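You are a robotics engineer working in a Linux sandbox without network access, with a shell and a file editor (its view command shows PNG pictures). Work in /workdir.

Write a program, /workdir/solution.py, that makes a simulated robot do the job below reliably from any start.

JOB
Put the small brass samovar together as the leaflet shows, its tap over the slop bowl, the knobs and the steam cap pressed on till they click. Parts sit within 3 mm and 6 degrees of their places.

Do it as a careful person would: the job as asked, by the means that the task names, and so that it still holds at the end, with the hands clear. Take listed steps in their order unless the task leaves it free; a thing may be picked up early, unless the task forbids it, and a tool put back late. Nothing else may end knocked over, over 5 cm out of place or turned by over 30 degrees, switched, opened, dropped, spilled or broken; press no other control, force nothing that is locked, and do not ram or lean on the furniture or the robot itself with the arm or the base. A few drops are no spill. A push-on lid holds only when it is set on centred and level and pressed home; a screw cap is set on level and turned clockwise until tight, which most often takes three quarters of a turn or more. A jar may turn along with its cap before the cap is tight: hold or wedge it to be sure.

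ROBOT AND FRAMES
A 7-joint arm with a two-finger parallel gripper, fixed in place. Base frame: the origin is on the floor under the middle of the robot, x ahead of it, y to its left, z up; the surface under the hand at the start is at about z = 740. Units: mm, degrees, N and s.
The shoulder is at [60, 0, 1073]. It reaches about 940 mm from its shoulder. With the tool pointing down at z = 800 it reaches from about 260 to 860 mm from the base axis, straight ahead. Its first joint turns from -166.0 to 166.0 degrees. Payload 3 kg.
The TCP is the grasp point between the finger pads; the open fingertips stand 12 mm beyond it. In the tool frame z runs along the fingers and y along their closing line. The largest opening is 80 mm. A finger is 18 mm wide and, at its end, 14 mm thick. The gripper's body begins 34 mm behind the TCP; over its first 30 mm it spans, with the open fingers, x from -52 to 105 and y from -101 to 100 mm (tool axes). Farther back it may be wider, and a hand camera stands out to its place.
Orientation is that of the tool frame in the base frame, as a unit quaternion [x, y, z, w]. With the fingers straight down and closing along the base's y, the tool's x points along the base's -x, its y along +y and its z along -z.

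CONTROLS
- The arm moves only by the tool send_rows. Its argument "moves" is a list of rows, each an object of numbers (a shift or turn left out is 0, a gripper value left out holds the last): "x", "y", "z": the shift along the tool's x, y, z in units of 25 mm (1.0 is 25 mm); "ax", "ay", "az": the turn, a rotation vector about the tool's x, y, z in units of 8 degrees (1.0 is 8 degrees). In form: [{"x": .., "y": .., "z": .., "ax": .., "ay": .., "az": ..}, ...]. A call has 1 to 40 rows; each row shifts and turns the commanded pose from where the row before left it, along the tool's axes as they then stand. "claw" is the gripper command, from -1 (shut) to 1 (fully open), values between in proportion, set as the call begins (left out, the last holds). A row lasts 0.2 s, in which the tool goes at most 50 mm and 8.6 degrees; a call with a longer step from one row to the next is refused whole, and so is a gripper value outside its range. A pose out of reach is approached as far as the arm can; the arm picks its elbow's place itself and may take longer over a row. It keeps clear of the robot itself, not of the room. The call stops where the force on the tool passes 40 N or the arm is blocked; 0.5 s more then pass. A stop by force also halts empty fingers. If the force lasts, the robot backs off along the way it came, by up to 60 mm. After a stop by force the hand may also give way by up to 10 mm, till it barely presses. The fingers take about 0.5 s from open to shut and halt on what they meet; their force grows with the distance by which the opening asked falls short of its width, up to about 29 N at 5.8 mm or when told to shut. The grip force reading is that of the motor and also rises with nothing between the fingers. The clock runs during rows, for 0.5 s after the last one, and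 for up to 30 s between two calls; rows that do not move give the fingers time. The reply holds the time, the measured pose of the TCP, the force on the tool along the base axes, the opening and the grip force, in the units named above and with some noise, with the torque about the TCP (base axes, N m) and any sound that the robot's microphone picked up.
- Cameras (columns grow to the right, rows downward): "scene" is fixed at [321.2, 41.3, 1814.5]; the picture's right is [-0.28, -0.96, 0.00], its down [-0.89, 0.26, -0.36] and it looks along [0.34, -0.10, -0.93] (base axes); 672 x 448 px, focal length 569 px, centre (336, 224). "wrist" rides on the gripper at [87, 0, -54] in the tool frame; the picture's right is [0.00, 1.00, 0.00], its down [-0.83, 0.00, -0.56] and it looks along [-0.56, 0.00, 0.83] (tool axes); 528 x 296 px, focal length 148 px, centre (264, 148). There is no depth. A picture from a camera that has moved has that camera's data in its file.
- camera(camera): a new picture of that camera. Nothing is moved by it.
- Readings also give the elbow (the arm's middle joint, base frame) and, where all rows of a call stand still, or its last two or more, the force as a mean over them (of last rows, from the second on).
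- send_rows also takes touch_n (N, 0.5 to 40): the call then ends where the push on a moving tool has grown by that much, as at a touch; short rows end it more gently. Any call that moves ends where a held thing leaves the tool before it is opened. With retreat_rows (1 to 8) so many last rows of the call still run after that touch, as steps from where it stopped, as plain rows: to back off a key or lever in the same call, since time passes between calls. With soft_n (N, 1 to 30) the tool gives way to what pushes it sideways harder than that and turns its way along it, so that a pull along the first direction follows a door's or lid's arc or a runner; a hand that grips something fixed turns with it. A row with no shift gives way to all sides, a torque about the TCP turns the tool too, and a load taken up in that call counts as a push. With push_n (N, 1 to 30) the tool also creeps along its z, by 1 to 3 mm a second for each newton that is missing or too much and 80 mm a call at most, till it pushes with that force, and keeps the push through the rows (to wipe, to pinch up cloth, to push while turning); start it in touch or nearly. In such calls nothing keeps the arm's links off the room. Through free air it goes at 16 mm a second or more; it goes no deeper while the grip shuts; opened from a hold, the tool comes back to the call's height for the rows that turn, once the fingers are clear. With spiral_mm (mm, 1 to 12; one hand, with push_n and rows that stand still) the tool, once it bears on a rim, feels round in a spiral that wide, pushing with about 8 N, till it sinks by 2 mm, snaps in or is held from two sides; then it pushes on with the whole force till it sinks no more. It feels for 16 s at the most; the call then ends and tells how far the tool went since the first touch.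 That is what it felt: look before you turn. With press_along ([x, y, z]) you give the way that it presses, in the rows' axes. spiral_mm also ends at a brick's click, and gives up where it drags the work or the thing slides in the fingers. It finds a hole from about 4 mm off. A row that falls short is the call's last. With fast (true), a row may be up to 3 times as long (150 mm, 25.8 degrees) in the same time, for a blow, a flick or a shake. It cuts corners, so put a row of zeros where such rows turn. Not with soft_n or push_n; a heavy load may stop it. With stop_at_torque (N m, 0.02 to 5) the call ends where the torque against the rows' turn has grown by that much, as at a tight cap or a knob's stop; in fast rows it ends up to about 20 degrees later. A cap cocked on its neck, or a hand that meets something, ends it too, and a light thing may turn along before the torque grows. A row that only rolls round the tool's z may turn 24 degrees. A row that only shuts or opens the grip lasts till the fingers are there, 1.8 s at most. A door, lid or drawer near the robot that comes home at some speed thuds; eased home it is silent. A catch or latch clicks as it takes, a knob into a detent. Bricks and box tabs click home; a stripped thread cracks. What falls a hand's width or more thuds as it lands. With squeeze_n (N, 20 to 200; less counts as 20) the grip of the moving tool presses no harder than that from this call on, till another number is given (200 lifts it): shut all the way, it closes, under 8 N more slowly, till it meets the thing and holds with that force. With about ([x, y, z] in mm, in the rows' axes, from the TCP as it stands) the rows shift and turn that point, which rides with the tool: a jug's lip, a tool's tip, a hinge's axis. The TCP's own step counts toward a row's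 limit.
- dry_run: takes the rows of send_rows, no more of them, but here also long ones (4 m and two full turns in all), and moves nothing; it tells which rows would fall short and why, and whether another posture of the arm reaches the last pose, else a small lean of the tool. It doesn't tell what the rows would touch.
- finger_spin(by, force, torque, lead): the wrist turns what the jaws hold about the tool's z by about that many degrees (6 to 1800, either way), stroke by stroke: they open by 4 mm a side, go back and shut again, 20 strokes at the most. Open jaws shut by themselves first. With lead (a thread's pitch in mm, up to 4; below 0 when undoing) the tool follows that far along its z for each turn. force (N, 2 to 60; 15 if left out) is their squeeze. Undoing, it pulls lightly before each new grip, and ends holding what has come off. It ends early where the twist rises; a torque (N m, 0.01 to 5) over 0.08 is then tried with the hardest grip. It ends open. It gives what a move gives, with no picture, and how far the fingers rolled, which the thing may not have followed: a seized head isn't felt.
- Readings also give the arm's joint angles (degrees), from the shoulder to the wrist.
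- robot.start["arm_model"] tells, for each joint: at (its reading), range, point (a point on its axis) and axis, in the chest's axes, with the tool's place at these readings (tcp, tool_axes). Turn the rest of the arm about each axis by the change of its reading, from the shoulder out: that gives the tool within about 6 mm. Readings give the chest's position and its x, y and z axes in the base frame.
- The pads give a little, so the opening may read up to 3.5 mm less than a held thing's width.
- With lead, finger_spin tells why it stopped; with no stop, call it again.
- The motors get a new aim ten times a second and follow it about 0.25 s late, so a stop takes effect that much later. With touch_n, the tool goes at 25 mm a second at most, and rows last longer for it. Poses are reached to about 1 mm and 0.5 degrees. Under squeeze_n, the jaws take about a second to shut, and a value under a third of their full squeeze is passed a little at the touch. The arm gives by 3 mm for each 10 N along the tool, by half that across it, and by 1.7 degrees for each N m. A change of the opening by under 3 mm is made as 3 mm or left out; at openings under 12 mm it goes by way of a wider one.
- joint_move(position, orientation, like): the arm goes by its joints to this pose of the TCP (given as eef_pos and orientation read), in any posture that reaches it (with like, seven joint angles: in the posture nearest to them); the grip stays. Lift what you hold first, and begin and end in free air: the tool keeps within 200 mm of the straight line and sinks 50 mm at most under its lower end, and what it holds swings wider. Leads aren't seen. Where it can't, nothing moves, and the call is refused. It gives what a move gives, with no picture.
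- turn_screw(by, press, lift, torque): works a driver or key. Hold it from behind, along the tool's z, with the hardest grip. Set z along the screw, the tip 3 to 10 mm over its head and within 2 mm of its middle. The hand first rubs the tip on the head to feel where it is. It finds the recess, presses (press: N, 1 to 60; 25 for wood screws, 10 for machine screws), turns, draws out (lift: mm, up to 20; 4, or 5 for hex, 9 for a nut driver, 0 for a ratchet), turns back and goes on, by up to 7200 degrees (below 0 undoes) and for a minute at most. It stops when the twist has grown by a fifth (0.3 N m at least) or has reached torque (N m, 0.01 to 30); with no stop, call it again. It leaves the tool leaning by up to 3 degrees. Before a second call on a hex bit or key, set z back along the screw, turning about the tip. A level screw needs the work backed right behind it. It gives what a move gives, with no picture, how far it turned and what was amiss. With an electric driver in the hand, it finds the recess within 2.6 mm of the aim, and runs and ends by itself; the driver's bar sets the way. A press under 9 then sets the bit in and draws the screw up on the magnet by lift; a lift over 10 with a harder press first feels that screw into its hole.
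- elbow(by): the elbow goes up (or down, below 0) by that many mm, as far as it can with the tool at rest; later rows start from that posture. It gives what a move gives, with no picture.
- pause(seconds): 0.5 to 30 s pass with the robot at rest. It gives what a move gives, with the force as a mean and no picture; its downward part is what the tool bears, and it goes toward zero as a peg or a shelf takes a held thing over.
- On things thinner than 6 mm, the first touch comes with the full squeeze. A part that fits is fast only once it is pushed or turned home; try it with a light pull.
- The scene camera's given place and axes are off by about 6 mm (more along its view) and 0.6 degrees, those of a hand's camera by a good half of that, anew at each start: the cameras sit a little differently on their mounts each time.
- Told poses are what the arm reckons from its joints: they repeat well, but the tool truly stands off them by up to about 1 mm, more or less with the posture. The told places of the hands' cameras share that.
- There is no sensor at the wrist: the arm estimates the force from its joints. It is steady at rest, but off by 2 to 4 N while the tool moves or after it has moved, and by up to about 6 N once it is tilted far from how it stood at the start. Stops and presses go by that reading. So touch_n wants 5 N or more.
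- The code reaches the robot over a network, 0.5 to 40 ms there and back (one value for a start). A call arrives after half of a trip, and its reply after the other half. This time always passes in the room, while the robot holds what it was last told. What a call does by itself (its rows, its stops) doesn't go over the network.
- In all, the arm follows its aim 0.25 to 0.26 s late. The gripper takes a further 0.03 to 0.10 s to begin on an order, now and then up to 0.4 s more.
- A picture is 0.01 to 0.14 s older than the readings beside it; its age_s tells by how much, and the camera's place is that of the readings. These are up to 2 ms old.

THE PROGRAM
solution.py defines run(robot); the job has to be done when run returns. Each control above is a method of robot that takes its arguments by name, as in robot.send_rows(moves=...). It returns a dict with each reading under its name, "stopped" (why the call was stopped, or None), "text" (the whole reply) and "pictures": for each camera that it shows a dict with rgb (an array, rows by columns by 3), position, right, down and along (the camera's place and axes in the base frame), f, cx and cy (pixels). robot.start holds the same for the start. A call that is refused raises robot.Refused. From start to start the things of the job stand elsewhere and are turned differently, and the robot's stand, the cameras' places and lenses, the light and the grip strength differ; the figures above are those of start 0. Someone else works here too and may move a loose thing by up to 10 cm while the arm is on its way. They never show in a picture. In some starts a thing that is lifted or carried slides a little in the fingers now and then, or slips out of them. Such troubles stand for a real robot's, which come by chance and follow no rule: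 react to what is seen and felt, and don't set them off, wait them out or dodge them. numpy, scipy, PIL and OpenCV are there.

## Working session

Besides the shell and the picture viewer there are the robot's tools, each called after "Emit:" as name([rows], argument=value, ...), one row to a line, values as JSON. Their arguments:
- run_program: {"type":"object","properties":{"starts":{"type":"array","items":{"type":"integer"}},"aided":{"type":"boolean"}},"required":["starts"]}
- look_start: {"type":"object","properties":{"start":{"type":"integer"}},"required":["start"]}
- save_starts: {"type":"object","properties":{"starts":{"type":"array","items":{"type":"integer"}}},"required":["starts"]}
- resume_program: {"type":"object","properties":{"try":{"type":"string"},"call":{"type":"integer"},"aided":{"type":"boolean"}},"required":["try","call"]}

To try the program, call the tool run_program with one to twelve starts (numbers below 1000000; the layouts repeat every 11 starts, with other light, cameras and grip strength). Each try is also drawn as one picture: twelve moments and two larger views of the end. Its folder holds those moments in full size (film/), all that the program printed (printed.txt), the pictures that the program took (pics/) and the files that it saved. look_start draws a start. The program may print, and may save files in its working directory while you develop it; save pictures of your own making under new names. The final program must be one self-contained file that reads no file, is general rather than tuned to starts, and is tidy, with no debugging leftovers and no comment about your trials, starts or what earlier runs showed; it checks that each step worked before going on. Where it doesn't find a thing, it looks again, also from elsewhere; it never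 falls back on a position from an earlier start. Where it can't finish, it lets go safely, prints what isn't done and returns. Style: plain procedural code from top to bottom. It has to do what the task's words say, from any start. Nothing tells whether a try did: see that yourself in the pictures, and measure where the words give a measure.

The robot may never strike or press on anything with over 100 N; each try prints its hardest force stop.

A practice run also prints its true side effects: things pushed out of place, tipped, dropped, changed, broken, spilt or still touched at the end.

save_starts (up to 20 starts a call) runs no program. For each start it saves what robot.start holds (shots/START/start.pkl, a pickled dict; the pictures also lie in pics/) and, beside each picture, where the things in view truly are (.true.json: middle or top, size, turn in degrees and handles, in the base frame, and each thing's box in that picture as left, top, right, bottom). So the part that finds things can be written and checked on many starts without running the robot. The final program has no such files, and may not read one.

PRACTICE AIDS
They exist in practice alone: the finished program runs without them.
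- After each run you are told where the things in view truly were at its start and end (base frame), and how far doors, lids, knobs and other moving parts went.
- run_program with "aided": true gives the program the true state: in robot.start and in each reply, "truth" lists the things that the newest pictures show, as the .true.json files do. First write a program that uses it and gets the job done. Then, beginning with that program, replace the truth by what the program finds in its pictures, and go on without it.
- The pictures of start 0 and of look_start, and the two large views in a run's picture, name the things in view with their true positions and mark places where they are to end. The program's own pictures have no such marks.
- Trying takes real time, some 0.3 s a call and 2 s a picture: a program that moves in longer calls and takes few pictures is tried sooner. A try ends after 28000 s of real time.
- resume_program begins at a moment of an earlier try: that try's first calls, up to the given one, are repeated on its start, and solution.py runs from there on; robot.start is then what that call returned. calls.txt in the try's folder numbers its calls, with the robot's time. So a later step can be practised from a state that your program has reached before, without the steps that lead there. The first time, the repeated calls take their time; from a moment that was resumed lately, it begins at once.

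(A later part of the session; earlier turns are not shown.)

```bash
cd /workdir; cat src/c_vision.py src/d_fit.py
```

```text
# ---------------------------------------------------------------- poses and pictures

def pose(position=(0, 0, 0), yaw=0.0, pitch=0.0):
    """A pose turned by yaw about z and then leaning by pitch, so that its -z points forward along its x."""
    matrix = np.eye(4)
    matrix[:3, :3] = Rotation.from_euler("ZY", [yaw, -pitch], degrees=True).as_matrix()
    matrix[:3, 3] = position
    return matrix


def twist(step):
    """The small motion given by three shifts and a rotation vector."""
    matrix = np.eye(4)
    matrix[:3, :3] = Rotation.from_rotvec(step[3:], degrees=True).as_matrix()
    matrix[:3, 3] = step[:3]
    return matrix


def raised(matrix, height):
    return pose((0, 0, height)) @ matrix


def at_height(matrix, height):
    return raised(matrix, height - matrix[2, 3])


def level(matrix, height=None):
    return pose((*matrix[:2, 3], matrix[2, 3] if height is None else height), yaw_of(matrix))


def inverse(matrix):
    return np.linalg.inv(matrix)


def carry(matrix, points):
    return np.asarray(points, float) @ matrix[:3, :3].T + matrix[:3, 3]


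def yaw_of(matrix):
    return np.degrees(np.arctan2(-matrix[0, 1], matrix[1, 1]))


def tilt_of(matrix):
    return np.degrees(np.arccos(np.clip(matrix[2, 2], -1, 1)))


def apart(first, second):
    return np.linalg.norm(first[:3, 3] - second[:3, 3])


def angle_between(first, second):
    return np.degrees(np.arccos(np.clip(((first[:3, :3] * second[:3, :3]).sum() - 1) / 2, -1, 1)))


def wrapped(angle, period=360.0):
    return (angle + period / 2) % period - period / 2


def prepare(picture, correction, hand=None, opening=0.0):
    """A picture with its corrected camera pose and its colour gradients at twice the resolution."""
    told = np.eye(4)
    told[:3] = np.array([picture[key] for key in ("right", "down", "along", "position")]).T
    told[:3, :3] = Rotation.from_matrix(told[:3, :3]).as_matrix()
    rgb = np.asarray(picture["rgb"], np.float32) / 255
    gain = np.clip(0.36 / np.median(rgb[..., 1]), 0.7, 2.0)
    rough = np.log(cv2.GaussianBlur(rgb, (0, 0), 0.6) * gain + 0.12)
    channels = np.dstack([rough.mean(axis=2), 2.5 * (rough[..., 0] - rough[..., 1]), 1.6 * (rough[..., 2] - rough[..., 1])])
    fine = cv2.resize(channels.astype(np.float32), None, fx=2, fy=2, interpolation=cv2.INTER_CUBIC)
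    gx, gy = cv2.Scharr(fine, -1, 1, 0, scale=1 / 16), cv2.Scharr(fine, -1, 0, 1, scale=1 / 16)
    tensor = np.dstack([(gx * gx - gy * gy).sum(axis=2), 2 * (gx * gy).sum(axis=2)])
    return {"told": told, "camera": told @ correction, "f": picture["f"], "rgb": rgb, "tensor": tensor,
            "centre": np.array([picture["cx"], picture["cy"]]) - 0.5, "hand": hand, "opening": opening}


def project(view, points):
    local = carry(inverse(view["camera"]), points)
    return view["centre"] + view["f"] * local[..., :2] / np.maximum(local[..., 2:], 1.0)


def onto_plane(view, pixels, height):
    """Where the rays through these pixels meet a level plane."""
    flat = (np.asarray(pixels, float) - view["centre"]) / view["f"]
    rays = np.concatenate([flat, np.ones_like(flat[..., :1])], axis=-1) @ view["camera"][:3, :3].T
    eye = view["camera"][:3, 3]
    return eye + rays * (height - eye[2]) / np.minimum(rays[..., 2:], -1e-3)


def in_frame(view, pixels, margin=3):
    size = np.array(view["rgb"].shape[1::-1])
    return ((pixels > margin) & (pixels < size - 1 - margin)).all(axis=-1)


def sample(image, pixels):
    """Interpolated image values at an array of pixel positions of shape (rows, columns, 2)."""
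    return cv2.remap(image, pixels.astype(np.float32), None, cv2.INTER_LINEAR)


def edge_strength(view, pixels, normals):
    """The colour change per pixel across the given normals, less the change along them."""
    tensor = sample(view["tensor"], pixels * 2 + 0.5)
    nx, ny = normals[..., 0], normals[..., 1]
    return np.sqrt(np.maximum(tensor[..., 0] * (nx * nx - ny * ny) + tensor[..., 1] * 2 * nx * ny, 0))


# ---------------------------------------------------------------- what a model shows to a camera

def solid_edges(piece, eye, spacing):
    """Points along a solid's creases and outlines as seen from eye, with their tangents and outline flags."""
    section = piece["section"]
    eye = carry(inverse(piece["frame"]), eye)
    reach, bearing = np.hypot(eye[0], eye[1]), np.arctan2(eye[1], eye[0])
    sides = np.roll(section, -1, axis=0) - section
    lengths = np.linalg.norm(sides, axis=1)
    normals = np.stack([sides[:, 1], -sides[:, 0]], axis=1) / lengths[:, None]
    start, end = np.radians(piece["arc"])
    rows = []
    for i, (r, z) in enumerate(section):
        if r > 0:
            count = int(np.clip(r * (end - start) / spacing, 12, 120))
            a = start + (np.arange(count) + 0.5) * (end - start) / count
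            facing = [n[0] * (reach * np.cos(a - bearing) - r) + n[1] * (eye[2] - z) > 0 for n in normals[[i - 1, i]]]
            outline = facing[0] != facing[1]
            keep = outline | (facing[0] & (normals[i - 1] @ normals[i] < 0.8))
            rows.append(np.stack([r * np.cos(a), r * np.sin(a), z + 0 * a, -np.sin(a), np.cos(a), 0 * a, outline], 1)[keep])
        along = normals[i, 0] * reach
        offset = normals[i, 0] * r + normals[i, 1] * (z - eye[2])
        if abs(offset) < abs(along) and r + section[(i + 1) % len(section), 0] > 0 and end - start > 6:
            count = max(1, round(lengths[i] / spacing))
            rr, zz = (section[i] + sides[i] * ((np.arange(count) + 0.5) / count)[:, None]).T
            dr, dz = sides[i] / lengths[i]
            for a in bearing + np.arccos(offset / along) * np.array([-1, 1]):
                rest = np.tile([dr * np.cos(a), dr * np.sin(a), dz, 1], (count, 1))
                rows.append(np.column_stack([rr * np.cos(a), rr * np.sin(a), zz, rest]))
    rows = np.vstack(rows)
    return carry(piece["frame"], rows[:, :3]), rows[:, 3:6] @ piece["frame"][:3, :3].T, rows[:, 6] > 0


def hidden(view, points, things):
    """Which points the given (name, pose) pairs or the gripper hide from the camera."""
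    rays = view["camera"][:3, 3] - points
    distances = np.linalg.norm(rays, axis=1, keepdims=True)
    rays = rays / distances
    covered = np.zeros(len(points), bool)
    for name, where in things:
        offsets = where[:3, 3] - points
        along = np.maximum((offsets * rays).sum(axis=1), 0)
        if not len(points) or ((offsets ** 2).sum(axis=1) - along ** 2).min() > EXTENTS[name] ** 2:
            continue
        for piece in MODELS[name]:
            into = inverse(where @ piece["frame"])
            origins, directions = carry(into, points), rays @ into[:3, :3].T
            radius, height = piece["section"].max(axis=0)
            middle = (np.array([0, 0, height / 2]) - origins)
            nearest = (middle * directions).sum(axis=1)
            half = np.sqrt(np.maximum(radius ** 2 + height ** 2 / 4 - (middle ** 2).sum(axis=1) + nearest ** 2, 0))
            test = np.flatnonzero((half > 0) & (nearest + half > 0) & ~covered)
            first, last = np.maximum(nearest - half, 0.3)[test, None], (nearest + half)[test, None]
            steps = first + (last - first) * np.linspace(0, 1, int(np.hypot(2 * radius, height) / 1.5) + 4)
            x, y, z = (origins[test, k, None] + steps * directions[test, k, None] for k in range(3))
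            rows = np.clip(z * 4 + 3.5, 0, piece["filled"].shape[0] - 1).astype(int)
            columns = np.minimum(np.hypot(x, y) * 4 + 0.5, piece["filled"].shape[1] - 1).astype(int)
            covered[test] = piece["filled"][rows, columns].any(axis=1)
    if view["hand"] is not None:
        into = inverse(view["hand"])
        eye, ends = carry(into, view["camera"][:3, 3]), carry(into, points)
        for plane in (-10.0, -5.0, 0.0, 5.0, 10.0):
            share = (plane - eye[0]) / np.where(abs(ends[:, 0] - eye[0]) > 1e-6, ends[:, 0] - eye[0], 1e-6)
            _, y, z = (eye + share[:, None] * (ends - eye)).T
            beyond = abs(y) - view["opening"] / 2
            flare = np.clip((z - 5) * 0.68, 0, 12.5)
            finger = (z > -10.5) & (beyond > np.minimum(flare, 3) - 1.0) & (beyond < 15.5 + flare)
            covered |= (share > 0) & (share < 1.03) & (finger | ((z > 31) & (abs(y) < 105)))
    return covered


def visible_edges(view, name, where, others=(), first=0):
    """A model's edge points that the camera sees: points and tangents in its own frame, and outline flags."""
    eye = view["camera"][:3, 3]
    spacing = 1.5 * np.linalg.norm(eye - where[:3, 3]) / view["f"]
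    found = [solid_edges(piece, carry(inverse(where), eye), spacing) for piece in MODELS[name][first:]]
    points, tangents, outline = (np.concatenate(column) for column in zip(*found))
    placed = carry(where, points)
    keep = in_frame(view, project(view, placed))
    keep[keep] = ~hidden(view, placed[keep], [(name, where), *others])
    return points[keep], tangents[keep], outline[keep]


def pixels_and_normals(view, where, points, tangents):
    pixels = project(view, carry(where, points))
    along = project(view, carry(where, points + 0.1 * tangents)) - pixels
    along /= np.linalg.norm(along, axis=1, keepdims=True) + 1e-9
    return pixels, along[:, ::-1] * (1, -1)


def nearest_edges(view, pixels, normals, reach):
    """How far along its normal the nearest picture edge lies from each pixel, and that edge's strength."""
    offsets = np.arange(-int(reach * 4) - 1, int(reach * 4) + 2) / 4
    profile = edge_strength(view, pixels[:, None] + offsets[:, None] * normals[:, None], normals[:, None])
    before, middle, after = profile[:, :-2], profile[:, 1:-1], profile[:, 2:]
    merit = ((middle > before) & (middle >= after)) * np.sqrt(middle) * np.exp(-(offsets[1:-1] / reach) ** 2 * 1.5)
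    rows, best = np.arange(len(pixels)), merit.argmax(axis=1)
    a, b, c = before[rows, best], middle[rows, best], after[rows, best]
    shift = offsets[best + 1] + 0.125 * (a - c) / np.minimum(a - 2 * b + c, -1e-9)
    found = merit[rows, best] > 0
    return np.where(found, shift, 0), np.where(found, b, 0)


def clarity(strength):
    """An edge's strength on a scale from 0 (grain) to 1 (plain to see)."""
    return strength ** 2 / (strength ** 2 + 0.05 ** 2)

# ---------------------------------------------------------------- fitting a model to pictures

def edge_scores(view, poses, points, tangents):
    """How well the edge points match the picture for each of many poses that lie close together."""
    _, normals = pixels_and_normals(view, poses[len(poses) // 2], points, tangents)
    pixels = project(view, np.einsum("kij,nj->kni", poses[:, :3, :3], points) + poses[:, None, :3, 3])
    return np.sqrt(np.minimum(edge_strength(view, pixels, normals), 0.25)).mean(axis=1)


def search(views, things, span, pivot, others=()):
    """The motion of things, as one piece, that best lays their edges onto the pictures, out of a grid of motions.
    The span is how far it goes each way: three shifts along the pivot's axes and three turns about them."""
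    seen = [(view, where, *visible_edges(view, name, where, [*things[:k], *things[k + 1:], *others])[:2])
            for view in views for k, (name, where) in enumerate(things)]
    seen = [entry for entry in seen if len(entry[2]) >= 8]
    if not seen:
        return np.eye(4)
    pixel = min(apart(view["camera"], where) / view["f"] for view, where, _, _ in seen)
    placed = np.vstack([carry(inverse(pivot) @ where, points) for _, where, points, _ in seen])
    levers = np.sqrt((placed ** 2).sum(axis=1).mean() - (placed ** 2).mean(axis=0))
    counts = np.array(span) * (1, 1, 1, *np.radians(levers)) / pixel / 0.7
    while np.prod(2 * np.ceil(counts) + 1) > 5000:
        counts *= 0.9
    shares = np.meshgrid(*(np.linspace(-1, 1, 2 * n + 1) if n else 0 for n in np.ceil(counts).astype(int)))
    shares = np.stack(shares, axis=-1).reshape(-1, 6)
    motions = np.tile(np.eye(4), (len(shares), 1, 1))
    motions[:, :3, :3] = Rotation.from_rotvec((shares * span)[:, 3:], degrees=True).as_matrix()
    motions[:, :3, 3] = (shares * span)[:, :3]
    motions = pivot @ motions @ inverse(pivot)
    every = len(placed) // 500 + 1
    scores = sum(len(points) * edge_scores(view, motions @ where, points[::every], tangents[::every])
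                 for view, where, points, tangents in seen)
    return motions[np.argmax(scores * (1 - 0.05 * np.linalg.norm(shares, axis=1)))]


def edge_equations(view, where, points, tangents, reach):
    """Each point's distance to its picture edge, that match's weight, and the distance's slope per mm of motion."""
    pixels, normals = pixels_and_normals(view, where, points, tangents)
    shift, strength = nearest_edges(view, pixels, normals, reach)
    local = carry(inverse(view["camera"]) @ where, points)
    slope = np.column_stack([normals, -(normals * local[:, :2]).sum(axis=1) / local[:, 2]]) * view["f"] / local[:, 2:]
    weight = clarity(strength) / (1 + (shift / (0.3 * reach)) ** 2) ** 2
    return shift, weight, slope @ view["camera"][:3, :3].T


def motion_slopes(slope, placed, frame):
    """Turn slopes per mm in the base frame into slopes per shift along, and degree about, the axes of a frame."""
    slope = slope @ frame[:3, :3]
    return np.hstack([slope, np.radians(np.cross(carry(inverse(frame), placed), slope))])


def shift_onto_edges(views, things, freedom, pivot, others=(), reach=2.5):
    """The motion that pulls things, as one piece, onto the picture edges, and the share of their edges that match.
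    Freedom is how far they may well be off: three shifts along the pivot's axes and three turns about them."""
    freedom, total = np.array(freedom, float), np.zeros(6)
    motion, match = np.eye(4), 0.0
    for number, reach in enumerate(np.geomspace(reach, 1.75, 16)):
        if number in (0, 8):
            moved = [(name, motion @ where) for name, where in things]
            seen = [(view, things[k][1], *visible_edges(view, *moved[k], [*moved[:k], *moved[k + 1:], *others])[:2])
                    for view in views for k in range(len(things))]
            seen = [entry for entry in seen if len(entry[2]) >= 8]
        if not seen:
            return motion, 0.0
        normal, right, weights = np.eye(6), -total.copy(), []
        for view, where, points, tangents in seen:
            shift, weight, slope = edge_equations(view, motion @ where, points, tangents, reach)
            rows = motion_slopes(slope, carry(motion @ where, points), pivot) * freedom
            normal += rows.T @ (rows * weight[:, None])
            right += rows.T @ (shift * weight)
            weights.append(weight)
        total += 1.5 * np.linalg.solve(normal, right)
        motion = pivot @ twist(total * freedom) @ inverse(pivot)
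        match = np.concatenate(weights).mean()
    return motion, match


def refine(views, name, where, freedom, others=(), pivot=None, reach=2.5):
    """One part's pose pulled onto the picture edges, and the share of its edges that match."""
    motion, match = shift_onto_edges(views, [(name, where)], freedom, where if pivot is None else pivot, others, reach)
    return motion @ where, match


def locate(views, things, span, pivot, others=()):
    """The motion within a span that lays things onto the picture edges, and the share of their edges that match."""
    rough = search(views, things, span, pivot, others)
    moved = [(name, rough @ where) for name, where in things]
    fine, match = shift_onto_edges(views, moved, np.minimum(span, (1, 1, 1, 2, 2, 2)), pivot, others, 2.0)
    return fine @ rough, match


def gripper_edges(opening):
    """Points along the edges of both fingers and the palm, and their tangents, in the hand's frame."""
    starts, ends = (GRIPPER_EDGES + (0, opening / 2, 0)).transpose(1, 0, 2)
    points = np.linspace(starts, ends, 10).reshape(-1, 3)
    tangents = np.tile((ends - starts) / np.linalg.norm(ends - starts, axis=1, keepdims=True), (10, 1))
    return np.vstack([points, points * (1, -1, 1)]), np.vstack([tangents, tangents * (1, -1, 1)])


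def rough_mount(views):
    """The shift of the wrist camera from its told place that lays the gripper's edges onto the pictures."""
    points, tangents = gripper_edges(views[0]["opening"])
    shifts = np.mgrid[-9:9.1:0.75, -9:9.1:0.75, -14:14.1:1].reshape(3, -1).T
    scores = 0
    for view in views:
        hands = np.repeat(view["hand"][None], len(shifts), axis=0)
        hands[:, :3, 3] -= shifts @ view["told"][:3, :3].T
        scores = scores + edge_scores({**view, "camera": view["told"]}, hands, points[::2], tangents[::2])
    return pose(shifts[scores.argmax()])


def fit_mount(views, mount, things=()):
    """The wrist camera's offset from its told place, from the gripper's edges and those of things on the table."""
    names, poses = [name for name, _ in things], [where for _, where in things]
    freedom = np.array([4, 4, 4, 0.4, 0.4, 0.4] + [5, 5, 3] * len(things))
    seen = [(view, None, *gripper_edges(view["opening"])) for view in views]
    seen += [(view, k, *visible_edges(view, name, where, things[:k] + things[k + 1:])[:2])
             for view in views for k, (name, where) in enumerate(things)]
    for reach in np.geomspace(3.5, 1.75, 30):
        normal, right = np.eye(len(freedom)), np.zeros(len(freedom))
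        right[3:6] = -Rotation.from_matrix(mount[:3, :3]).as_rotvec(degrees=True) / freedom[3:6]
        for view, k, points, tangents in seen:
            if len(points) < 8:
                continue
            view["camera"] = view["told"] @ mount
            where = view["hand"] if k is None else poses[k]
            shift, weight, slope = edge_equations(view, where, points, tangents, reach)
            rows = np.zeros((len(points), len(freedom)))
            rows[:, :6] = -motion_slopes(slope, carry(where, points), view["camera"])
            if k is not None:
                rows[:, 6 + 3 * k:9 + 3 * k] = motion_slopes(slope, carry(where, points), where)[:, [0, 1, 5]]
                rows[:, 8 + 3 * k] *= names[k] not in ROUND
                weight = weight * 0.3
            rows *= freedom
            normal += rows.T @ (rows * weight[:, None])
            right += rows.T @ (shift * weight)
        step = 1.5 * np.linalg.solve(normal, right) * freedom
        mount = mount @ twist(step[:6])
        poses = [where @ pose((x, y, 0), turn) for where, (x, y, turn) in zip(poses, step[6:].reshape(-1, 3))]
    for view in views:
        view["camera"] = view["told"] @ mount
    return mount
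```

```bash
cd /workdir; cat src/e_find.py src/f_motion.py
```

```text
# ---------------------------------------------------------------- finding parts on the table

WORK_AREA = np.array([(300, -600), (945, 600)])


def ramp(values, low, high):
    return np.clip((values - low) / (high - low), 0, 1)


def tints(rgb):
    """Each pixel's redness, blueness and brightness, on scales on which a shadow changes the last alone."""
    logs = np.log(cv2.GaussianBlur(rgb, (0, 0), 0.7) + 0.02)
    return np.dstack([logs[..., 0] - logs[..., 1], logs[..., 2] - logs[..., 1], logs[..., 1]])


def table_tint(view):
    pixels = tints(view["rgb"]).reshape(-1, 3)
    greenest = np.median(pixels[pixels[:, 0] < np.percentile(pixels[:, 0], 40)], axis=0)
    return np.median(pixels[(abs(pixels - greenest)[:, :2] < 0.08).all(axis=1)], axis=0)


def add_colours(view, table):
    """Add to a view how much each pixel looks like any thing and like each material, and which pixels count."""
    red, blue, light = (tints(view["rgb"]) - table).transpose(2, 0, 1)
    thing = np.maximum(ramp(np.hypot(red, 0.7 * blue), 0.08, 0.18), ramp(-light, 0.9, 1.3))
    view.update(thing=thing, brass=thing * ramp(-blue - 0.35 * red, 0.0, 0.12), copper=ramp(red + 0.4 * blue, 0.25, 0.4),
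                dark=thing * ramp(-light, 0.3, 0.6) * ramp(blue, -0.3, -0.15),
                white=thing * ramp(blue, -0.05, 0.03) * ramp(light, -0.8, -0.1))
    view["wood"] = view["copper"]
    ground = onto_plane(view, np.dstack(np.indices(thing.shape)[::-1]), TABLE)
    gripper = hidden(view, ground.reshape(-1, 3), []).reshape(thing.shape)
    view["clear"] = ~grown(gripper, 2)
    view["work"] = ((ground[..., :2] > WORK_AREA[0]) & (ground[..., :2] < WORK_AREA[1])).all(axis=2)
    view["pale"] = thing * ramp(light, -0.6, -0.2)
    view["plain"] = view["work"] | (np.maximum(view["brass"], view["copper"]) > 0.6)


def widened(image, radius):
    return cv2.dilate(image, cv2.getStructuringElement(cv2.MORPH_ELLIPSE, (2 * int(radius) + 1,) * 2))


def grown(mask, radius):
    return widened(mask.astype(np.uint8), radius) > 0


def silhouette(view, name, where):
    """The pixels that a part covers, and the share of the part that is inside the picture."""
    pixel = np.linalg.norm(view["camera"][:3, 3] - where[:3, 3]) / view["f"]
    pixels = project(view, carry(where, SURFACES[name][::int(np.clip(pixel ** 2 / 1.5, 1, 3))]))
    inside = in_frame(view, pixels, 0)
    mask = np.zeros(view["rgb"].shape[:2], np.uint8)
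    columns, rows = np.round(pixels[inside]).astype(int).T
    mask[rows, columns] = 1
    return cv2.morphologyEx(mask, cv2.MORPH_CLOSE, np.ones((3 if pixel > 0.9 else 5,) * 2)) > 0, inside.mean()


def unexplained(view, things):
    """The pixels that neither the gripper nor any of the known things accounts for.
    What is dark or white in front of the samovar's brass counts as something else."""
    free = view["clear"].copy()
    odd = grown(cv2.blur(view["dark"] + view["white"] * (view["brass"] < 0.1), (3, 3)) > 0.7, 2)
    for name, where in things:
        covered = grown(silhouette(view, name, where)[0], 2)
        if name in ("stand", *built) and MODELS[name][0]["colour"] == "brass":
            covered &= ~odd
        free &= ~covered
    return free


def overlap(view, free, name, where):
    """How well a part's silhouette matches the picture in shape and colour, and how much of it could be judged."""
    mask, inside = silhouette(view, name, where)
    free = free & view["plain"]
    seen = mask & free
    if seen.sum() < 12:
        return 0.0, 0.0
    around = grown(mask, int(np.clip(np.sqrt(mask.sum()) / 4, 2, 8))) & ~mask & free
    shape = view["thing"][seen].sum() / (seen.sum() + view["thing"][around].sum())
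    colour = min(1.0, view[MODELS[name][0]["colour"]][seen].mean() / 0.4)
    return shape * colour, inside * seen.sum() / mask.sum()


def middle_of(name, where):
    """A level frame at the middle of a part."""
    return pose(carry(where, SURFACES[name].mean(axis=0)))


def resting(name, tilt, turn=0.0, roll=0.0):
    """The pose of a part that lies on the table at the origin, tilted so far from upright."""
    tilted = pose(yaw=turn, pitch=tilt) @ pose(yaw=roll)
    return raised(tilted, TABLE - carry(tilted, SURFACES[name])[:, 2].min())


def lowest_points(points, leans):
    """The height of the lowest of the points for each of these leans of their frame."""
    return (points[:, [0, 2]] @ np.array([np.sin(np.radians(leans)), np.cos(np.radians(leans))])).min(axis=0)


def tipped_stances(name, step):
    """The ways in which a part may lie after a fall: at each tilt at which its middle is lowest, turned in steps."""
    stances, tilts = [], np.arange(10, 183, 2)
    for roll in range(0, 360, step if name in ("teapot", "body") else 360):
        heights = -lowest_points(carry(pose(yaw=roll), SURFACES[name] - SURFACES[name].mean(axis=0)), tilts)
        for tilt in tilts[1:-1][(heights[1:-1] < heights[:-2]) & (heights[1:-1] <= heights[2:])]:
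            stances += [resting(name, tilt, turn, roll) for turn in range(0, 360, step if tilt < 180 else 360)]
    return [where for where in stances if name != "tube" or tilt_of(where) < 175]


def slide_onto(view, free, name, where, pixel):
    """Shift a part over the table, or over the samovar's lid, to where it best covers the patch round a pixel."""
    if "lid" in built and apart(pose(onto_plane(view, pixel, world["lid"][2, 3] + 20)), raised(world["lid"], 20)) < 56:
        where = raised(where, world["lid"][2, 3] + 12.5 - TABLE)
    middle = middle_of(name, where)[:3, 3]
    where = pose(onto_plane(view, pixel, middle[2]) - middle) @ where
    evidence = ((view["thing"] - 0.5) * (free & view["plain"])).astype(np.float32)
    for _ in range(2):
        mask = silhouette(view, name, where)[0]
        if not mask.any():
            break
        x, y, width, height = cv2.boundingRect(mask.astype(np.uint8))
        span = int(max(width, height) / 3) + 2
        window = np.pad(evidence, span)[y:y + height + 2 * span, x:x + width + 2 * span]
        fit = cv2.matchTemplate(window, mask[y:y + height, x:x + width].astype(np.float32), cv2.TM_CCORR)
        middle = middle_of(name, where)[:3, 3]
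        target = project(view, middle) + cv2.minMaxLoc(cv2.GaussianBlur(fit, (3, 3), 0))[3] - span
        where = pose(onto_plane(view, target, middle[2]) - middle) @ where
    return where


def patches(view, free):
    """The middle and the pixels of each unexplained patch in a view."""
    marked = (view["thing"] > 0.5) & free & view["work"]
    count, labels, sizes, middles = cv2.connectedComponentsWithStats(marked.astype(np.uint8))
    return [(middles[k], labels == k) for k in range(1, count) if sizes[k, cv2.CC_STAT_AREA] >= 16]


def best_turn(views, name, where, others=(), turns=range(0, 360, 6), riders=()):
    """Turn a part about its axis to where the edges of its tap, spout, pins or bow match the pictures best,
    and those of the riders, which are given with their poses on the part."""
    scores = []
    for turn in turns:
        turned, score = where @ pose(yaw=turn), 0.0
        things = [(name, turned), *((rider, turned @ place) for rider, place in riders)]
        for view, (k, thing) in product(views, enumerate(things)):
            points, tangents, _ = visible_edges(view, *thing, [*things[:k], *things[k + 1:], *others], first=int(k == 0))
            if len(points):
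                pixels, normals = pixels_and_normals(view, thing[1], points, tangents)
                shift, strength = nearest_edges(view, pixels, normals, 2.0)
                score += (np.sqrt(np.minimum(strength, 0.25)) * np.exp(-(shift / 1.5) ** 2) - 0.12).sum()
        scores.append(score)
    return where @ pose(yaw=turns[int(np.argmax(scores))])


def best_views(views, frees, name, where):
    """The numbers of up to three views that show most of a part from nearest by."""
    distances = [np.linalg.norm(view["camera"][:3, 3] - where[:3, 3]) for view in views]
    shares = np.array([overlap(view, free, name, where)[1] for view, free in zip(views, frees)])
    return [k for k in np.argsort(-shares ** 2 / np.square(distances))[:3] if shares[k] > 0.4]


def rate(views, frees, name, where, others=()):
    """Fit a candidate to the views that show it best. Gives a score from 0 to 1 and the fitted pose."""
    best = best_views(views, frees, name, where)
    if not best:
        return 0.0, where
    edges = 0.45
    if name != "key block":
        turning = 6.0 * (name not in ROUND or 5 < tilt_of(where) < 175)
        motion, edges = locate([views[k] for k in best], [(name, where)], (7, 7, 0, 0, 0, turning), middle_of(name, where), others)
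        where = motion @ where
    shapes, shares = np.array([overlap(views[k], frees[k], name, where) for k in best]).T
    return np.average(shapes, weights=shares + 1e-6) * np.sqrt(min(edges / 0.5, 1.2)), where


def shortlist(tried, merits, count, tilts):
    """The best few of these poses with their merits, and besides the best at each of the given tilts."""
    ranked = sorted(zip(merits, tried), key=lambda entry: -entry[0])
    extra = [next((entry for entry in ranked if abs(tilt_of(entry[1]) - tilt) < 1), ranked[0]) for tilt in tilts]
    return ranked[:count] + [entry for entry in extra if entry[0] < ranked[:count][-1][0]]


def candidates(views, frees, name, stances, others=()):
    """Scored poses for a part: the best of its stances at each unexplained patch of its colour and size."""
    size = np.ptp(SURFACES[name], axis=0).max()
    spots = [(np.linalg.norm(onto_plane(view, middle, TABLE) - view["camera"][:3, 3]), k, middle, mask)
             for k, (view, free) in enumerate(zip(views, frees)) for middle, mask in patches(view, free)]
    found = []
    for distance, k, middle, mask in sorted(spots, key=lambda spot: spot[0]):
        view, free = views[k], frees[k]
        across = np.sqrt(mask.sum()) * distance / view["f"]
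        if not 0.25 < across / size < 2.2 or view[MODELS[name][0]["colour"]][mask].mean() < 0.2:
            continue
        if any(score > 0.45 and mask[silhouette(view, name, where)[0]].sum() > 0.5 * mask.sum() for score, where in found):
            continue
        tried = [slide_onto(view, free, name, stance, middle) for stance in stances]
        shapes = [np.prod(np.power(overlap(view, free, name, where), (1, 0.25))) for where in tried]
        found += [rate(views, frees, name, where, others) for shape, where in shortlist(tried, shapes, 2, [0]) if shape > 0.45]
    found.sort(key=lambda entry: -entry[0])
    if found and name in ("body", "teapot") and tilt_of(found[0][1]) < 5:
        near = [views[k] for k in best_views(views, frees, name, found[0][1])]
        found[0] = rate(views, frees, name, best_turn(near, name, found[0][1], others), others)
    return found


def guesses_at(views, name, stances, spot, others):
    """The stances that best cover the patch at a spot in close views, with one upright and one upside down."""
    frees = [unexplained(view, others) for view in views]
    spots = [(mask.sum() / (20 + np.linalg.norm(middle - project(view, spot))) ** 3, k, middle)
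             for k, (view, free) in enumerate(zip(views, frees)) for middle, mask in patches(view, free)]
    if not spots:
        return []
    _, k, middle = max(spots, key=lambda entry: entry[0])
    tried = [slide_onto(views[k], frees[k], name, stance, middle) for stance in stances]
    shapes = [sum(overlap(view, free, name, where)[0] for view, free in zip(views, frees)) for where in tried]
    return [where for _, where in shortlist(tried, shapes, 12, [0, 180])]


def best_fit(views, name, guesses, others):
    """Fit each guess to close views, first as it rests and then freely. Gives the best score and its pose;
    upside down counts as the least likely."""
    frees = [unexplained(view, others) for view in views]

    def scored(where, match):
        shapes, shares = np.array([overlap(view, free, name, where) for view, free in zip(views, frees)]).T
        return np.mean(0.7 + (shapes - 0.7) * shares) * np.sqrt(match / 0.5), where

    fits = [(0.0, np.eye(4))]
    for where in guesses:
        turning = 12 * (name not in ROUND or 5 < tilt_of(where) < 175)
        motion, match = locate(views, [(name, where)], (8, 8, 0, 0, 0, turning), middle_of(name, where), others)
        fits.append(scored(motion @ where, match))
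    for _, where in sorted(fits[1:], key=lambda fit: -fit[0])[:4]:
        for reach in (9, 6, 4, 2.5):
            where, match = refine(views, name, where, (3, 3, 3, 8, 8, 8), others, middle_of(name, where), reach)
        if tilt_of(where) < 4 and abs(where[2, 3] - TABLE) < 3.5:
            where, match = refine(views, name, level(where, TABLE), (1, 1, 0, 0, 0, name not in ROUND), others)
        score, where = scored(where, match)
        fits.append((score / 1.1, where))
    say('  fits', ' | '.join('%.2f %s' % (score, AXIS(where)) for score, where in sorted(fits, key=lambda fit: -fit[0])[:3]))
    return max(fits, key=lambda fit: fit[0] * (0.87 if tilt_of(fit[1]) > 170 else 1))


def upright_stances(name):
    turns = {"stand": range(0, 360, 15), "body": range(0, 360, 60), "teapot": range(0, 360, 20), "key block": range(0, 90, 10)}
    return [resting(name, 0, turn) for turn in turns.get(name, [0])]


def find_upright(views, wanted, things, least):
    """Look for the wanted parts, standing upright. Gives those that score enough as (name, pose) pairs."""
    wanted, found = list(wanted), []
    frees = [unexplained(view, things) for view in views]
    offers = [(score, name, where) for name in sorted(set(wanted))
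              for score, where in candidates(views, frees, name, upright_stances(name), things)]
    for score, name, where in sorted(offers, key=lambda offer: -offer[0]):
        if score > least and name in wanted and not any(clash((name, where), other) for other in things + found):
            wanted.remove(name)
            found.append((name, where))
    return found


def clash(first, second):
    """Whether two things would stand in the same place on the table."""
    radii = [MODELS[name][0]["section"][:, 0].max() for name, _ in (first, second)]
    return np.linalg.norm(first[1][:2, 3] - second[1][:2, 3]) < 0.7 * sum(radii)


# ---------------------------------------------------------------- moving the hand
# The hand's frame is the tool's, turned so that z is up and the camera is behind when the fingers point down.

TOOL = np.diag([-1.0, 1.0, -1.0, 1.0])
SHOULDER = np.array([60.0, 0.0, 1073.0])
CAMERA = (-87.0, 0.0, 54.0)
HOME = (450.0, 0.0, 1110.0)


def bearing_of(position):
    return np.degrees(np.arctan2(position[1] - SHOULDER[1], position[0] - SHOULDER[0]))


def note(reply):
    """Keep a reply's readings, and follow the held part, or mark that it is gone."""
    hand = np.eye(4)
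    hand[:3, :3] = Rotation.from_quat(reply["orientation"]).as_matrix()
    hand[:3, 3] = reply["eef_pos"]
    sounds = " ".join(line for line in reply["text"].splitlines() if line.startswith("heard"))
    arm.update(hand=hand @ TOOL, opening=reply["grip_width"], push=reply["force"][2], joints=reply["joint angles"],
               clicked=arm.get("clicked", False) or "snap" in sounds or "click" in sounds)
    if held:
        world[held["name"]] = arm["hand"] @ held["pose"]
        if abs(arm["opening"] - held["grip"].width) > 4.5 or "left the tool" in reply["text"]:
            held.clear()


def coordinates(hand):
    """A hand pose as position, lean (a rotation vector) and yaw, with the yaw counted the way the wrist turns."""
    axis = np.array([-hand[1, 2], hand[0, 2], 0.0])
    lean = Rotation.from_rotvec(axis * tilt_of(hand) / max(np.linalg.norm(axis), 1e-9), degrees=True)
    middle = bearing_of(hand[:3, 3]) + 45
    yaw = yaw_of(lean.inv().as_matrix() @ hand[:3, :3])
    return np.array([*hand[:3, 3], *lean.as_rotvec(degrees=True), middle + wrapped(yaw - middle)])


def placed_at(numbers):
    return twist(numbers[:6]) @ pose(yaw=numbers[6])


def between(first, last, step):
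    """Hand poses on the straight way from one pose to another, at most step mm and 8 degrees apart."""
    start, change = coordinates(first), coordinates(last) - coordinates(first)
    count = int(max(np.linalg.norm(change[:3]) / step, (np.linalg.norm(change[3:6]) + abs(change[6])) / 8)) + 1
    return [placed_at(here) for here in np.linspace(start, start + change, count + 1)[1:]]


def rows_along(way):
    """The rows that take the commanded pose through a list of hand poses."""
    steps = [TOOL @ inverse(first) @ last @ TOOL for first, last in zip(way, way[1:])]
    numbers = [[*step[:3, 3] / 25, *Rotation.from_matrix(step[:3, :3]).as_rotvec(degrees=True) / 8] for step in steps]
    return [dict(zip(("x", "y", "z", "ax", "ay", "az"), map(float, row))) for row in numbers]


def correct_aim(share):
    """Correct the reckoning of the commanded pose by a share of what the hand stands off it."""
    arm["aim"] = placed_at((1 - share) * coordinates(arm["aim"]) + share * coordinates(arm["hand"]))


def move(robot, *waypoints, step=40.0, halts=True, **options):
    """Go through the waypoints in straight lines. Tells whether the hand got to the last."""
    way, loaded = [arm["aim"]], bool(held)
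    for waypoint in waypoints:
        way += between(way[-1], waypoint, step)
        if step > 10 and (halts or waypoint is waypoints[-1]):
            way += way[-1:] * 2
    for first in range(0, len(way) - 1, 40):
        part = way[first:first + 41]
        reply = robot.send_rows(moves=rows_along(part), **options)
        note(reply)
        arm["aim"] = part[-1].copy()
        if "on the row's line" in reply["text"]:
            arm["aim"] = min((hand for a, b in zip(part, part[1:]) for hand in between(a, b, 0.2)),
                             key=lambda hand: apart(hand, arm["hand"]))
        elif reply["stopped"] or "out of reach" in reply["text"]:
            arm["aim"] = arm["hand"]
        if reply["stopped"] or "out of reach" in reply["text"] or loaded != bool(held):
            return False
    if step > 10:
        correct_aim(0.3)
    return apart(arm["hand"], way[-1]) < 6


def claw(width):
    return float(np.clip(width / 40 - 1, -1, 1))


def set_fingers(robot, width):
    reply = robot.send_rows(moves=[{"x": 0.0}] * 3, claw=claw(width))
    note(reply)
    if reply["stopped"]:
        arm["aim"] = arm["hand"]
    return not reply["stopped"]


def usual_posture(robot):
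    """From free air, go by the joints to the home pose, with the arm facing ahead and the elbow up."""
    note(robot.joint_move(position=list(HOME), orientation=[0.0, 1.0, 0.0, 0.0], like=[0, -25, 0, 140, 0, 65, 0]))
    arm["aim"] = arm["hand"]


def raise_elbow(robot):
    """Bring the elbow back up if turning the wrist has swung it to one side."""
    if 15 < abs(arm["joints"][2]) < 90:
        try:
            note(robot.elbow(by=150))
        except robot.Refused:
            pass


def look(robot):
    view = prepare(robot.camera(camera="wrist")["pictures"]["wrist"], arm["mount"], arm["hand"], arm["opening"])
    if "tint" in room:
        add_colours(view, room["tint"])
    return view
```

```bash
cd /workdir; cat src/g_plan.py
```

```text
# ---------------------------------------------------------------- keeping clear of things

MAP_CORNER, MAP_SHAPE, MAP_CELL = np.array([100.0, -800.0]), (550, 800), 2.0


def box(xs, ys, zs, spacing=5.0):
    """Points on the faces of a box."""
    axes = [np.linspace(*span, int((span[1] - span[0]) / spacing) + 2) for span in (xs, ys, zs)]
    points = np.stack(np.meshgrid(*axes), axis=-1).reshape(-1, 3)
    return points[((points == points.min(axis=0)) | (points == points.max(axis=0))).any(axis=1)]


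def disc(radius, height, spacing=7.0):
    points = np.mgrid[-radius:radius + 1:spacing, -radius:radius + 1:spacing, height:height + 1].reshape(3, -1).T
    return points[np.hypot(points[:, 0], points[:, 1]) <= radius]


FINGER = np.vstack([box((-9, 9), (0, 14.5), (-12, 5), 4), box((-9, 9), (2, 20), (5, 13), 4),
                    box((-9, 9), (2, 26.5), (13, 34))])
PALM = np.vstack([box((-16, 16), (-100, 100), (34, 38)), box((-32, 32), (-102, 102), (40, 100), 7),
                  box((32, 52), (-50, 50), (46, 100), 7), box((-105, -32), (-50, 50), (38, 80), 7),
                  disc(65, 100), disc(120, 170, 12)])

# The forearm bulges to the left at the wrist.
FOREARM = np.vstack([box((-260, 52), (-58, 58), (-56, 56), 16), box((-150, 52), (58, 132), (-56, 56), 12)])


def unit(vector):
    return vector / np.linalg.norm(vector)


def forearm_frame(hand):
    """The frame at the wrist whose x runs along the forearm and y along the wrist's hinge, with the elbow up."""
    flange = carry(hand, (0, 0, 207))
    wrist = flange - 88 * unit(flange - SHOULDER)
    for _ in range(3):
        span, out = np.clip(np.linalg.norm(wrist - SHOULDER), 100, 719), unit(wrist - SHOULDER)
        left = unit(np.array([-out[1], out[0], 0]))
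        dip = np.arccos((span ** 2 + 393 ** 2 - 327 ** 2) / (2 * 393 * span)) + np.radians(12)
        along = out * np.cos(dip) + np.cross(left, out) * np.sin(dip)
        side = unit(np.cross(hand[:3, 2], along))
        side *= np.sign(side @ left)
        wrist = flange - 88 * np.cross(side, hand[:3, 2])
    frame = pose(wrist)
    frame[:3, :3] = np.column_stack([along, side, np.cross(along, side)])
    return frame


def forearm_points(hand):
    return carry(forearm_frame(hand), FOREARM)


def gripper_points(opening):
    """Points on the gripper and the wrist, in the hand's frame."""
    finger = FINGER + (0, opening / 2, 0)
    return np.vstack([finger, finger * (1, -1, 1), PALM])


def hand_points(opening):
    """Points on the gripper and on what it holds, in the hand's frame."""
    load = [carry(held["pose"], SURFACES[held["name"]][::5])] if held else []
    return np.vstack([gripper_points(opening), *load])


def envelope():
    """Points on all that the hand may take up, with the fingers at any opening."""
    return np.vstack([hand_points(80), gripper_points(40), gripper_points(0)])


def everything_but(*names):
    return [(name, where) for name, where in world.items() if name not in names]


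def obstacles():
    return everything_but(held.get("name"))


def cells(points):
    return tuple(np.clip(np.round((points[:, :2] - MAP_CORNER) / MAP_CELL), 0, np.subtract(MAP_SHAPE, 1)).astype(int).T)


def find_backdrop(views):
    """The heights of a map that holds the leaflet alone, as a steep slope that rises from its foot."""
    ground = np.dstack([*(np.indices(MAP_SHAPE) * MAP_CELL + MAP_CORNER[:, None, None]), np.full(MAP_SHAPE, TABLE)])
    covered, seen = np.ones(MAP_SHAPE, bool), np.zeros(MAP_SHAPE, bool)
    for view in views:
        pixels = project(view, ground)
        shown = in_frame(view, pixels) & (sample(np.float32(unexplained(view, everything_but())), pixels) > 0.9)
        covered &= ~shown | (sample(np.float32(view["pale"]), pixels) > 0.5)
        seen |= shown
    large = cv2.morphologyEx(np.uint8(covered & seen & (ground[..., 0] > 800)), cv2.MORPH_OPEN, np.ones((5, 40)))
    behind = np.maximum.accumulate(large, axis=0).cumsum(axis=0) * MAP_CELL
    return np.float32(TABLE + np.where(behind > 0, np.minimum(15 + 3.5 * behind, 350), 0))


def height_map(things, margin):
    """How high things stand over each cell of the table, with each widened by a margin."""
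    heights = room["backdrop"].copy()
    for name, where in things:
        points = carry(where, SURFACES[name]).astype(np.float32)
        np.maximum.at(heights, cells(points), points[:, 2])
    return widened(heights, margin / MAP_CELL)


def headroom(heights, points):
    """How far these points could sink before one of them meets something."""
    return (points[:, 2] - heights[cells(points)]).min()


def clearance(heights, hand, points):
    """How far the hand could sink before the forearm or one of the points that ride with the hand meets something."""
    return min(headroom(heights, carry(hand, points)), headroom(heights, forearm_points(hand)))


def stretch(hand):
    """How far the wrist is from the shoulder with the hand at this pose."""
    flange = carry(hand, (0, 0, 210)) - SHOULDER
    along = flange @ hand[:3, 2]
    return np.hypot(np.sqrt(max(flange @ flange - along ** 2, 0)) - 88, along)


def reachable(hand):
    return 250 < stretch(hand) < 710 and abs(coordinates(hand)[6] - bearing_of(hand[:3, 3]) - 45) < 150


def awkwardness(hand, points, maps, lift):
    """The cost of working at a hand pose, coming from lift mm above it. Infinite where that can't be done."""
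    if not (reachable(hand) and reachable(raised(hand, lift))):
        return np.inf
    placed = carry(hand, points)
    if headroom(maps[0], placed) < 0.5:
        return np.inf
    wide, forearm = maps[1][cells(placed)], forearm_frame(hand)
    under_arm, wrist_bend = headroom(maps[1], carry(forearm, FOREARM)), np.degrees(np.arcsin(forearm[:3, 2] @ hand[:3, 2]))
    if under_arm < 0 or wrist_bend < -24:
        return np.inf
    crowding = ramp(-(placed[:, 2] - wide)[wide > TABLE].min(initial=8), -8, 4) + ramp(-under_arm, -30, 0)
    turn = wrapped(yaw_of(hand) - bearing_of(hand[:3, 3])) / 90
    return 2.5 * crowding + 0.6 * turn ** 2 + tilt_of(hand) / 12 + 1.5 * ramp(stretch(hand), 694, 710)


def swept_levels(offsets, heights, cell):
    """How high the TCP must be over each cell for points that ride with it to clear, however the hand is turned."""
    radii = np.hypot(offsets[:, 0], offsets[:, 1])
    return np.max([widened(heights, (inner + 8) / cell + 0.5) - offsets[radii >= inner, 2].min()
                   for inner in np.arange(0, radii.max(), 8)], axis=0)


def cheapest_way(costs, levels, first, last):
    """The cells along the cheapest way over a grid, where a step costs by its cell, its length and its climb."""
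    numbers = np.arange(costs.size).reshape(costs.shape)
    sources, targets, weights = [], [], []
    for step in ((0, 1), (1, 0), (1, 1), (1, -1), (1, 2), (2, 1), (1, -2), (2, -1)):
        here, there = numbers[2:-2, 2:-2].ravel(), np.roll(numbers, np.negative(step), (0, 1))[2:-2, 2:-2].ravel()
        length = np.hypot(np.hypot(*step), levels.flat[here] - levels.flat[there])
        sources, targets = sources + [here], targets + [there]
        weights.append(length * (costs.flat[here] + costs.flat[there]))
    graph = coo_matrix((np.concatenate(weights), (np.concatenate(sources), np.concatenate(targets))), (costs.size,) * 2)
    previous = dijkstra(graph, directed=False, indices=numbers[last], return_predecessors=True)[1]
    way = [numbers[first]]
    while previous[way[-1]] >= 0:
        way.append(previous[way[-1]])
    return np.column_stack(np.unravel_index(way, costs.shape))


def ground_track(start, end, points):
    """Places along a way between two places that leads low, within easy reach, and over bare table as far as can be."""
    heights, cell = height_map(obstacles(), 10)[::3, ::3], 3 * MAP_CELL
    levels = swept_levels(points @ arm["hand"][:3, :3].T, heights, cell)
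    ground = np.dstack(np.indices(heights.shape)) * cell + MAP_CORNER
    out = np.linalg.norm(ground - SHOULDER[:2], axis=2)
    farthest = max(np.linalg.norm(start - SHOULDER[:2]), np.linalg.norm(end - SHOULDER[:2]), 680)
    crowded = cv2.GaussianBlur(np.float32(widened(heights, 2) > TABLE), (0, 0), 3)
    costs = 25 + levels - levels.min() + 80 * crowded + 10 * np.maximum(0, np.maximum(out - farthest, 380 - out))
    first, last = (tuple(np.round((place - MAP_CORNER) / cell).astype(int)) for place in (start, end))
    return np.vstack([start, ground[tuple(cheapest_way(costs, levels / cell, first, last)[1:-1].T)], end])


def route(goal):
    """Hand poses on a way to the goal that keeps a held part low. The hand turns most where the arm is least stretched."""
    start, end, points = coordinates(arm["hand"]), coordinates(goal), hand_points(arm["opening"])
    places, heights = ground_track(start[:2], end[:2], points), height_map(obstacles(), 14)
    out = np.linalg.norm(places - SHOULDER[:2], axis=1)
    ease = np.cumsum((max(out[0], out[-1], 680) + 20 - out).clip(10, 200) ** 2)
    turns = start[3:] + np.outer((ease - ease[0]) / (ease[-1] - ease[0]), end[3:] - start[3:])

    def hands_at(levels):
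        return [placed_at(numbers) for numbers in np.column_stack([places, levels, turns])]

    safe, flat = np.where(heights > TABLE, heights + 24, TABLE + 16), hands_at(0 * out)
    legs = [-min(headroom(safe, carry(hand, points)) for hand in (a, *between(a, b, 6.0))) for a, b in zip(flat, flat[1:])]
    needed = np.maximum([0, *legs], [*legs, end[2]])
    needed += [max(0, 30 - headroom(heights, forearm_points(hand))) for hand in hands_at(needed)]
    along = np.concatenate([[0], np.linalg.norm(np.diff(places, axis=0), axis=1).cumsum()])
    return hands_at(np.max(needed - 2.5 * abs(along - along[:, None]), axis=1)) + [goal]


def way_over(goal):
    """The corners of a way to the goal that leads over everything."""
    points, heights = envelope(), height_map(obstacles(), 12)
    top = max(hand[2, 3] - clearance(heights, hand, points) + 20 for hand in between(arm["hand"], goal, 14.0))
    top = max(top, arm["hand"][2, 3], goal[2, 3])
    return [at_height(arm["aim"], top), at_height(goal, top), goal]


def travel(robot, goal, **options):
    return move(robot, *way_over(goal), **options)


def in_reach(robot, goal):
    """Whether the joints let a leaning hand travel to a pose. Where they let an upright one go is known."""
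    if tilt_of(goal) < 30:
        return True
    up, over, _ = way_over(goal)
    across = between(up, over, 40.0)
    way = [arm["aim"], up, *across[::len(across) // 30 + 1], over, goal]
    return "every row is in reach" in robot.dry_run(moves=rows_along(way))["text"]
```

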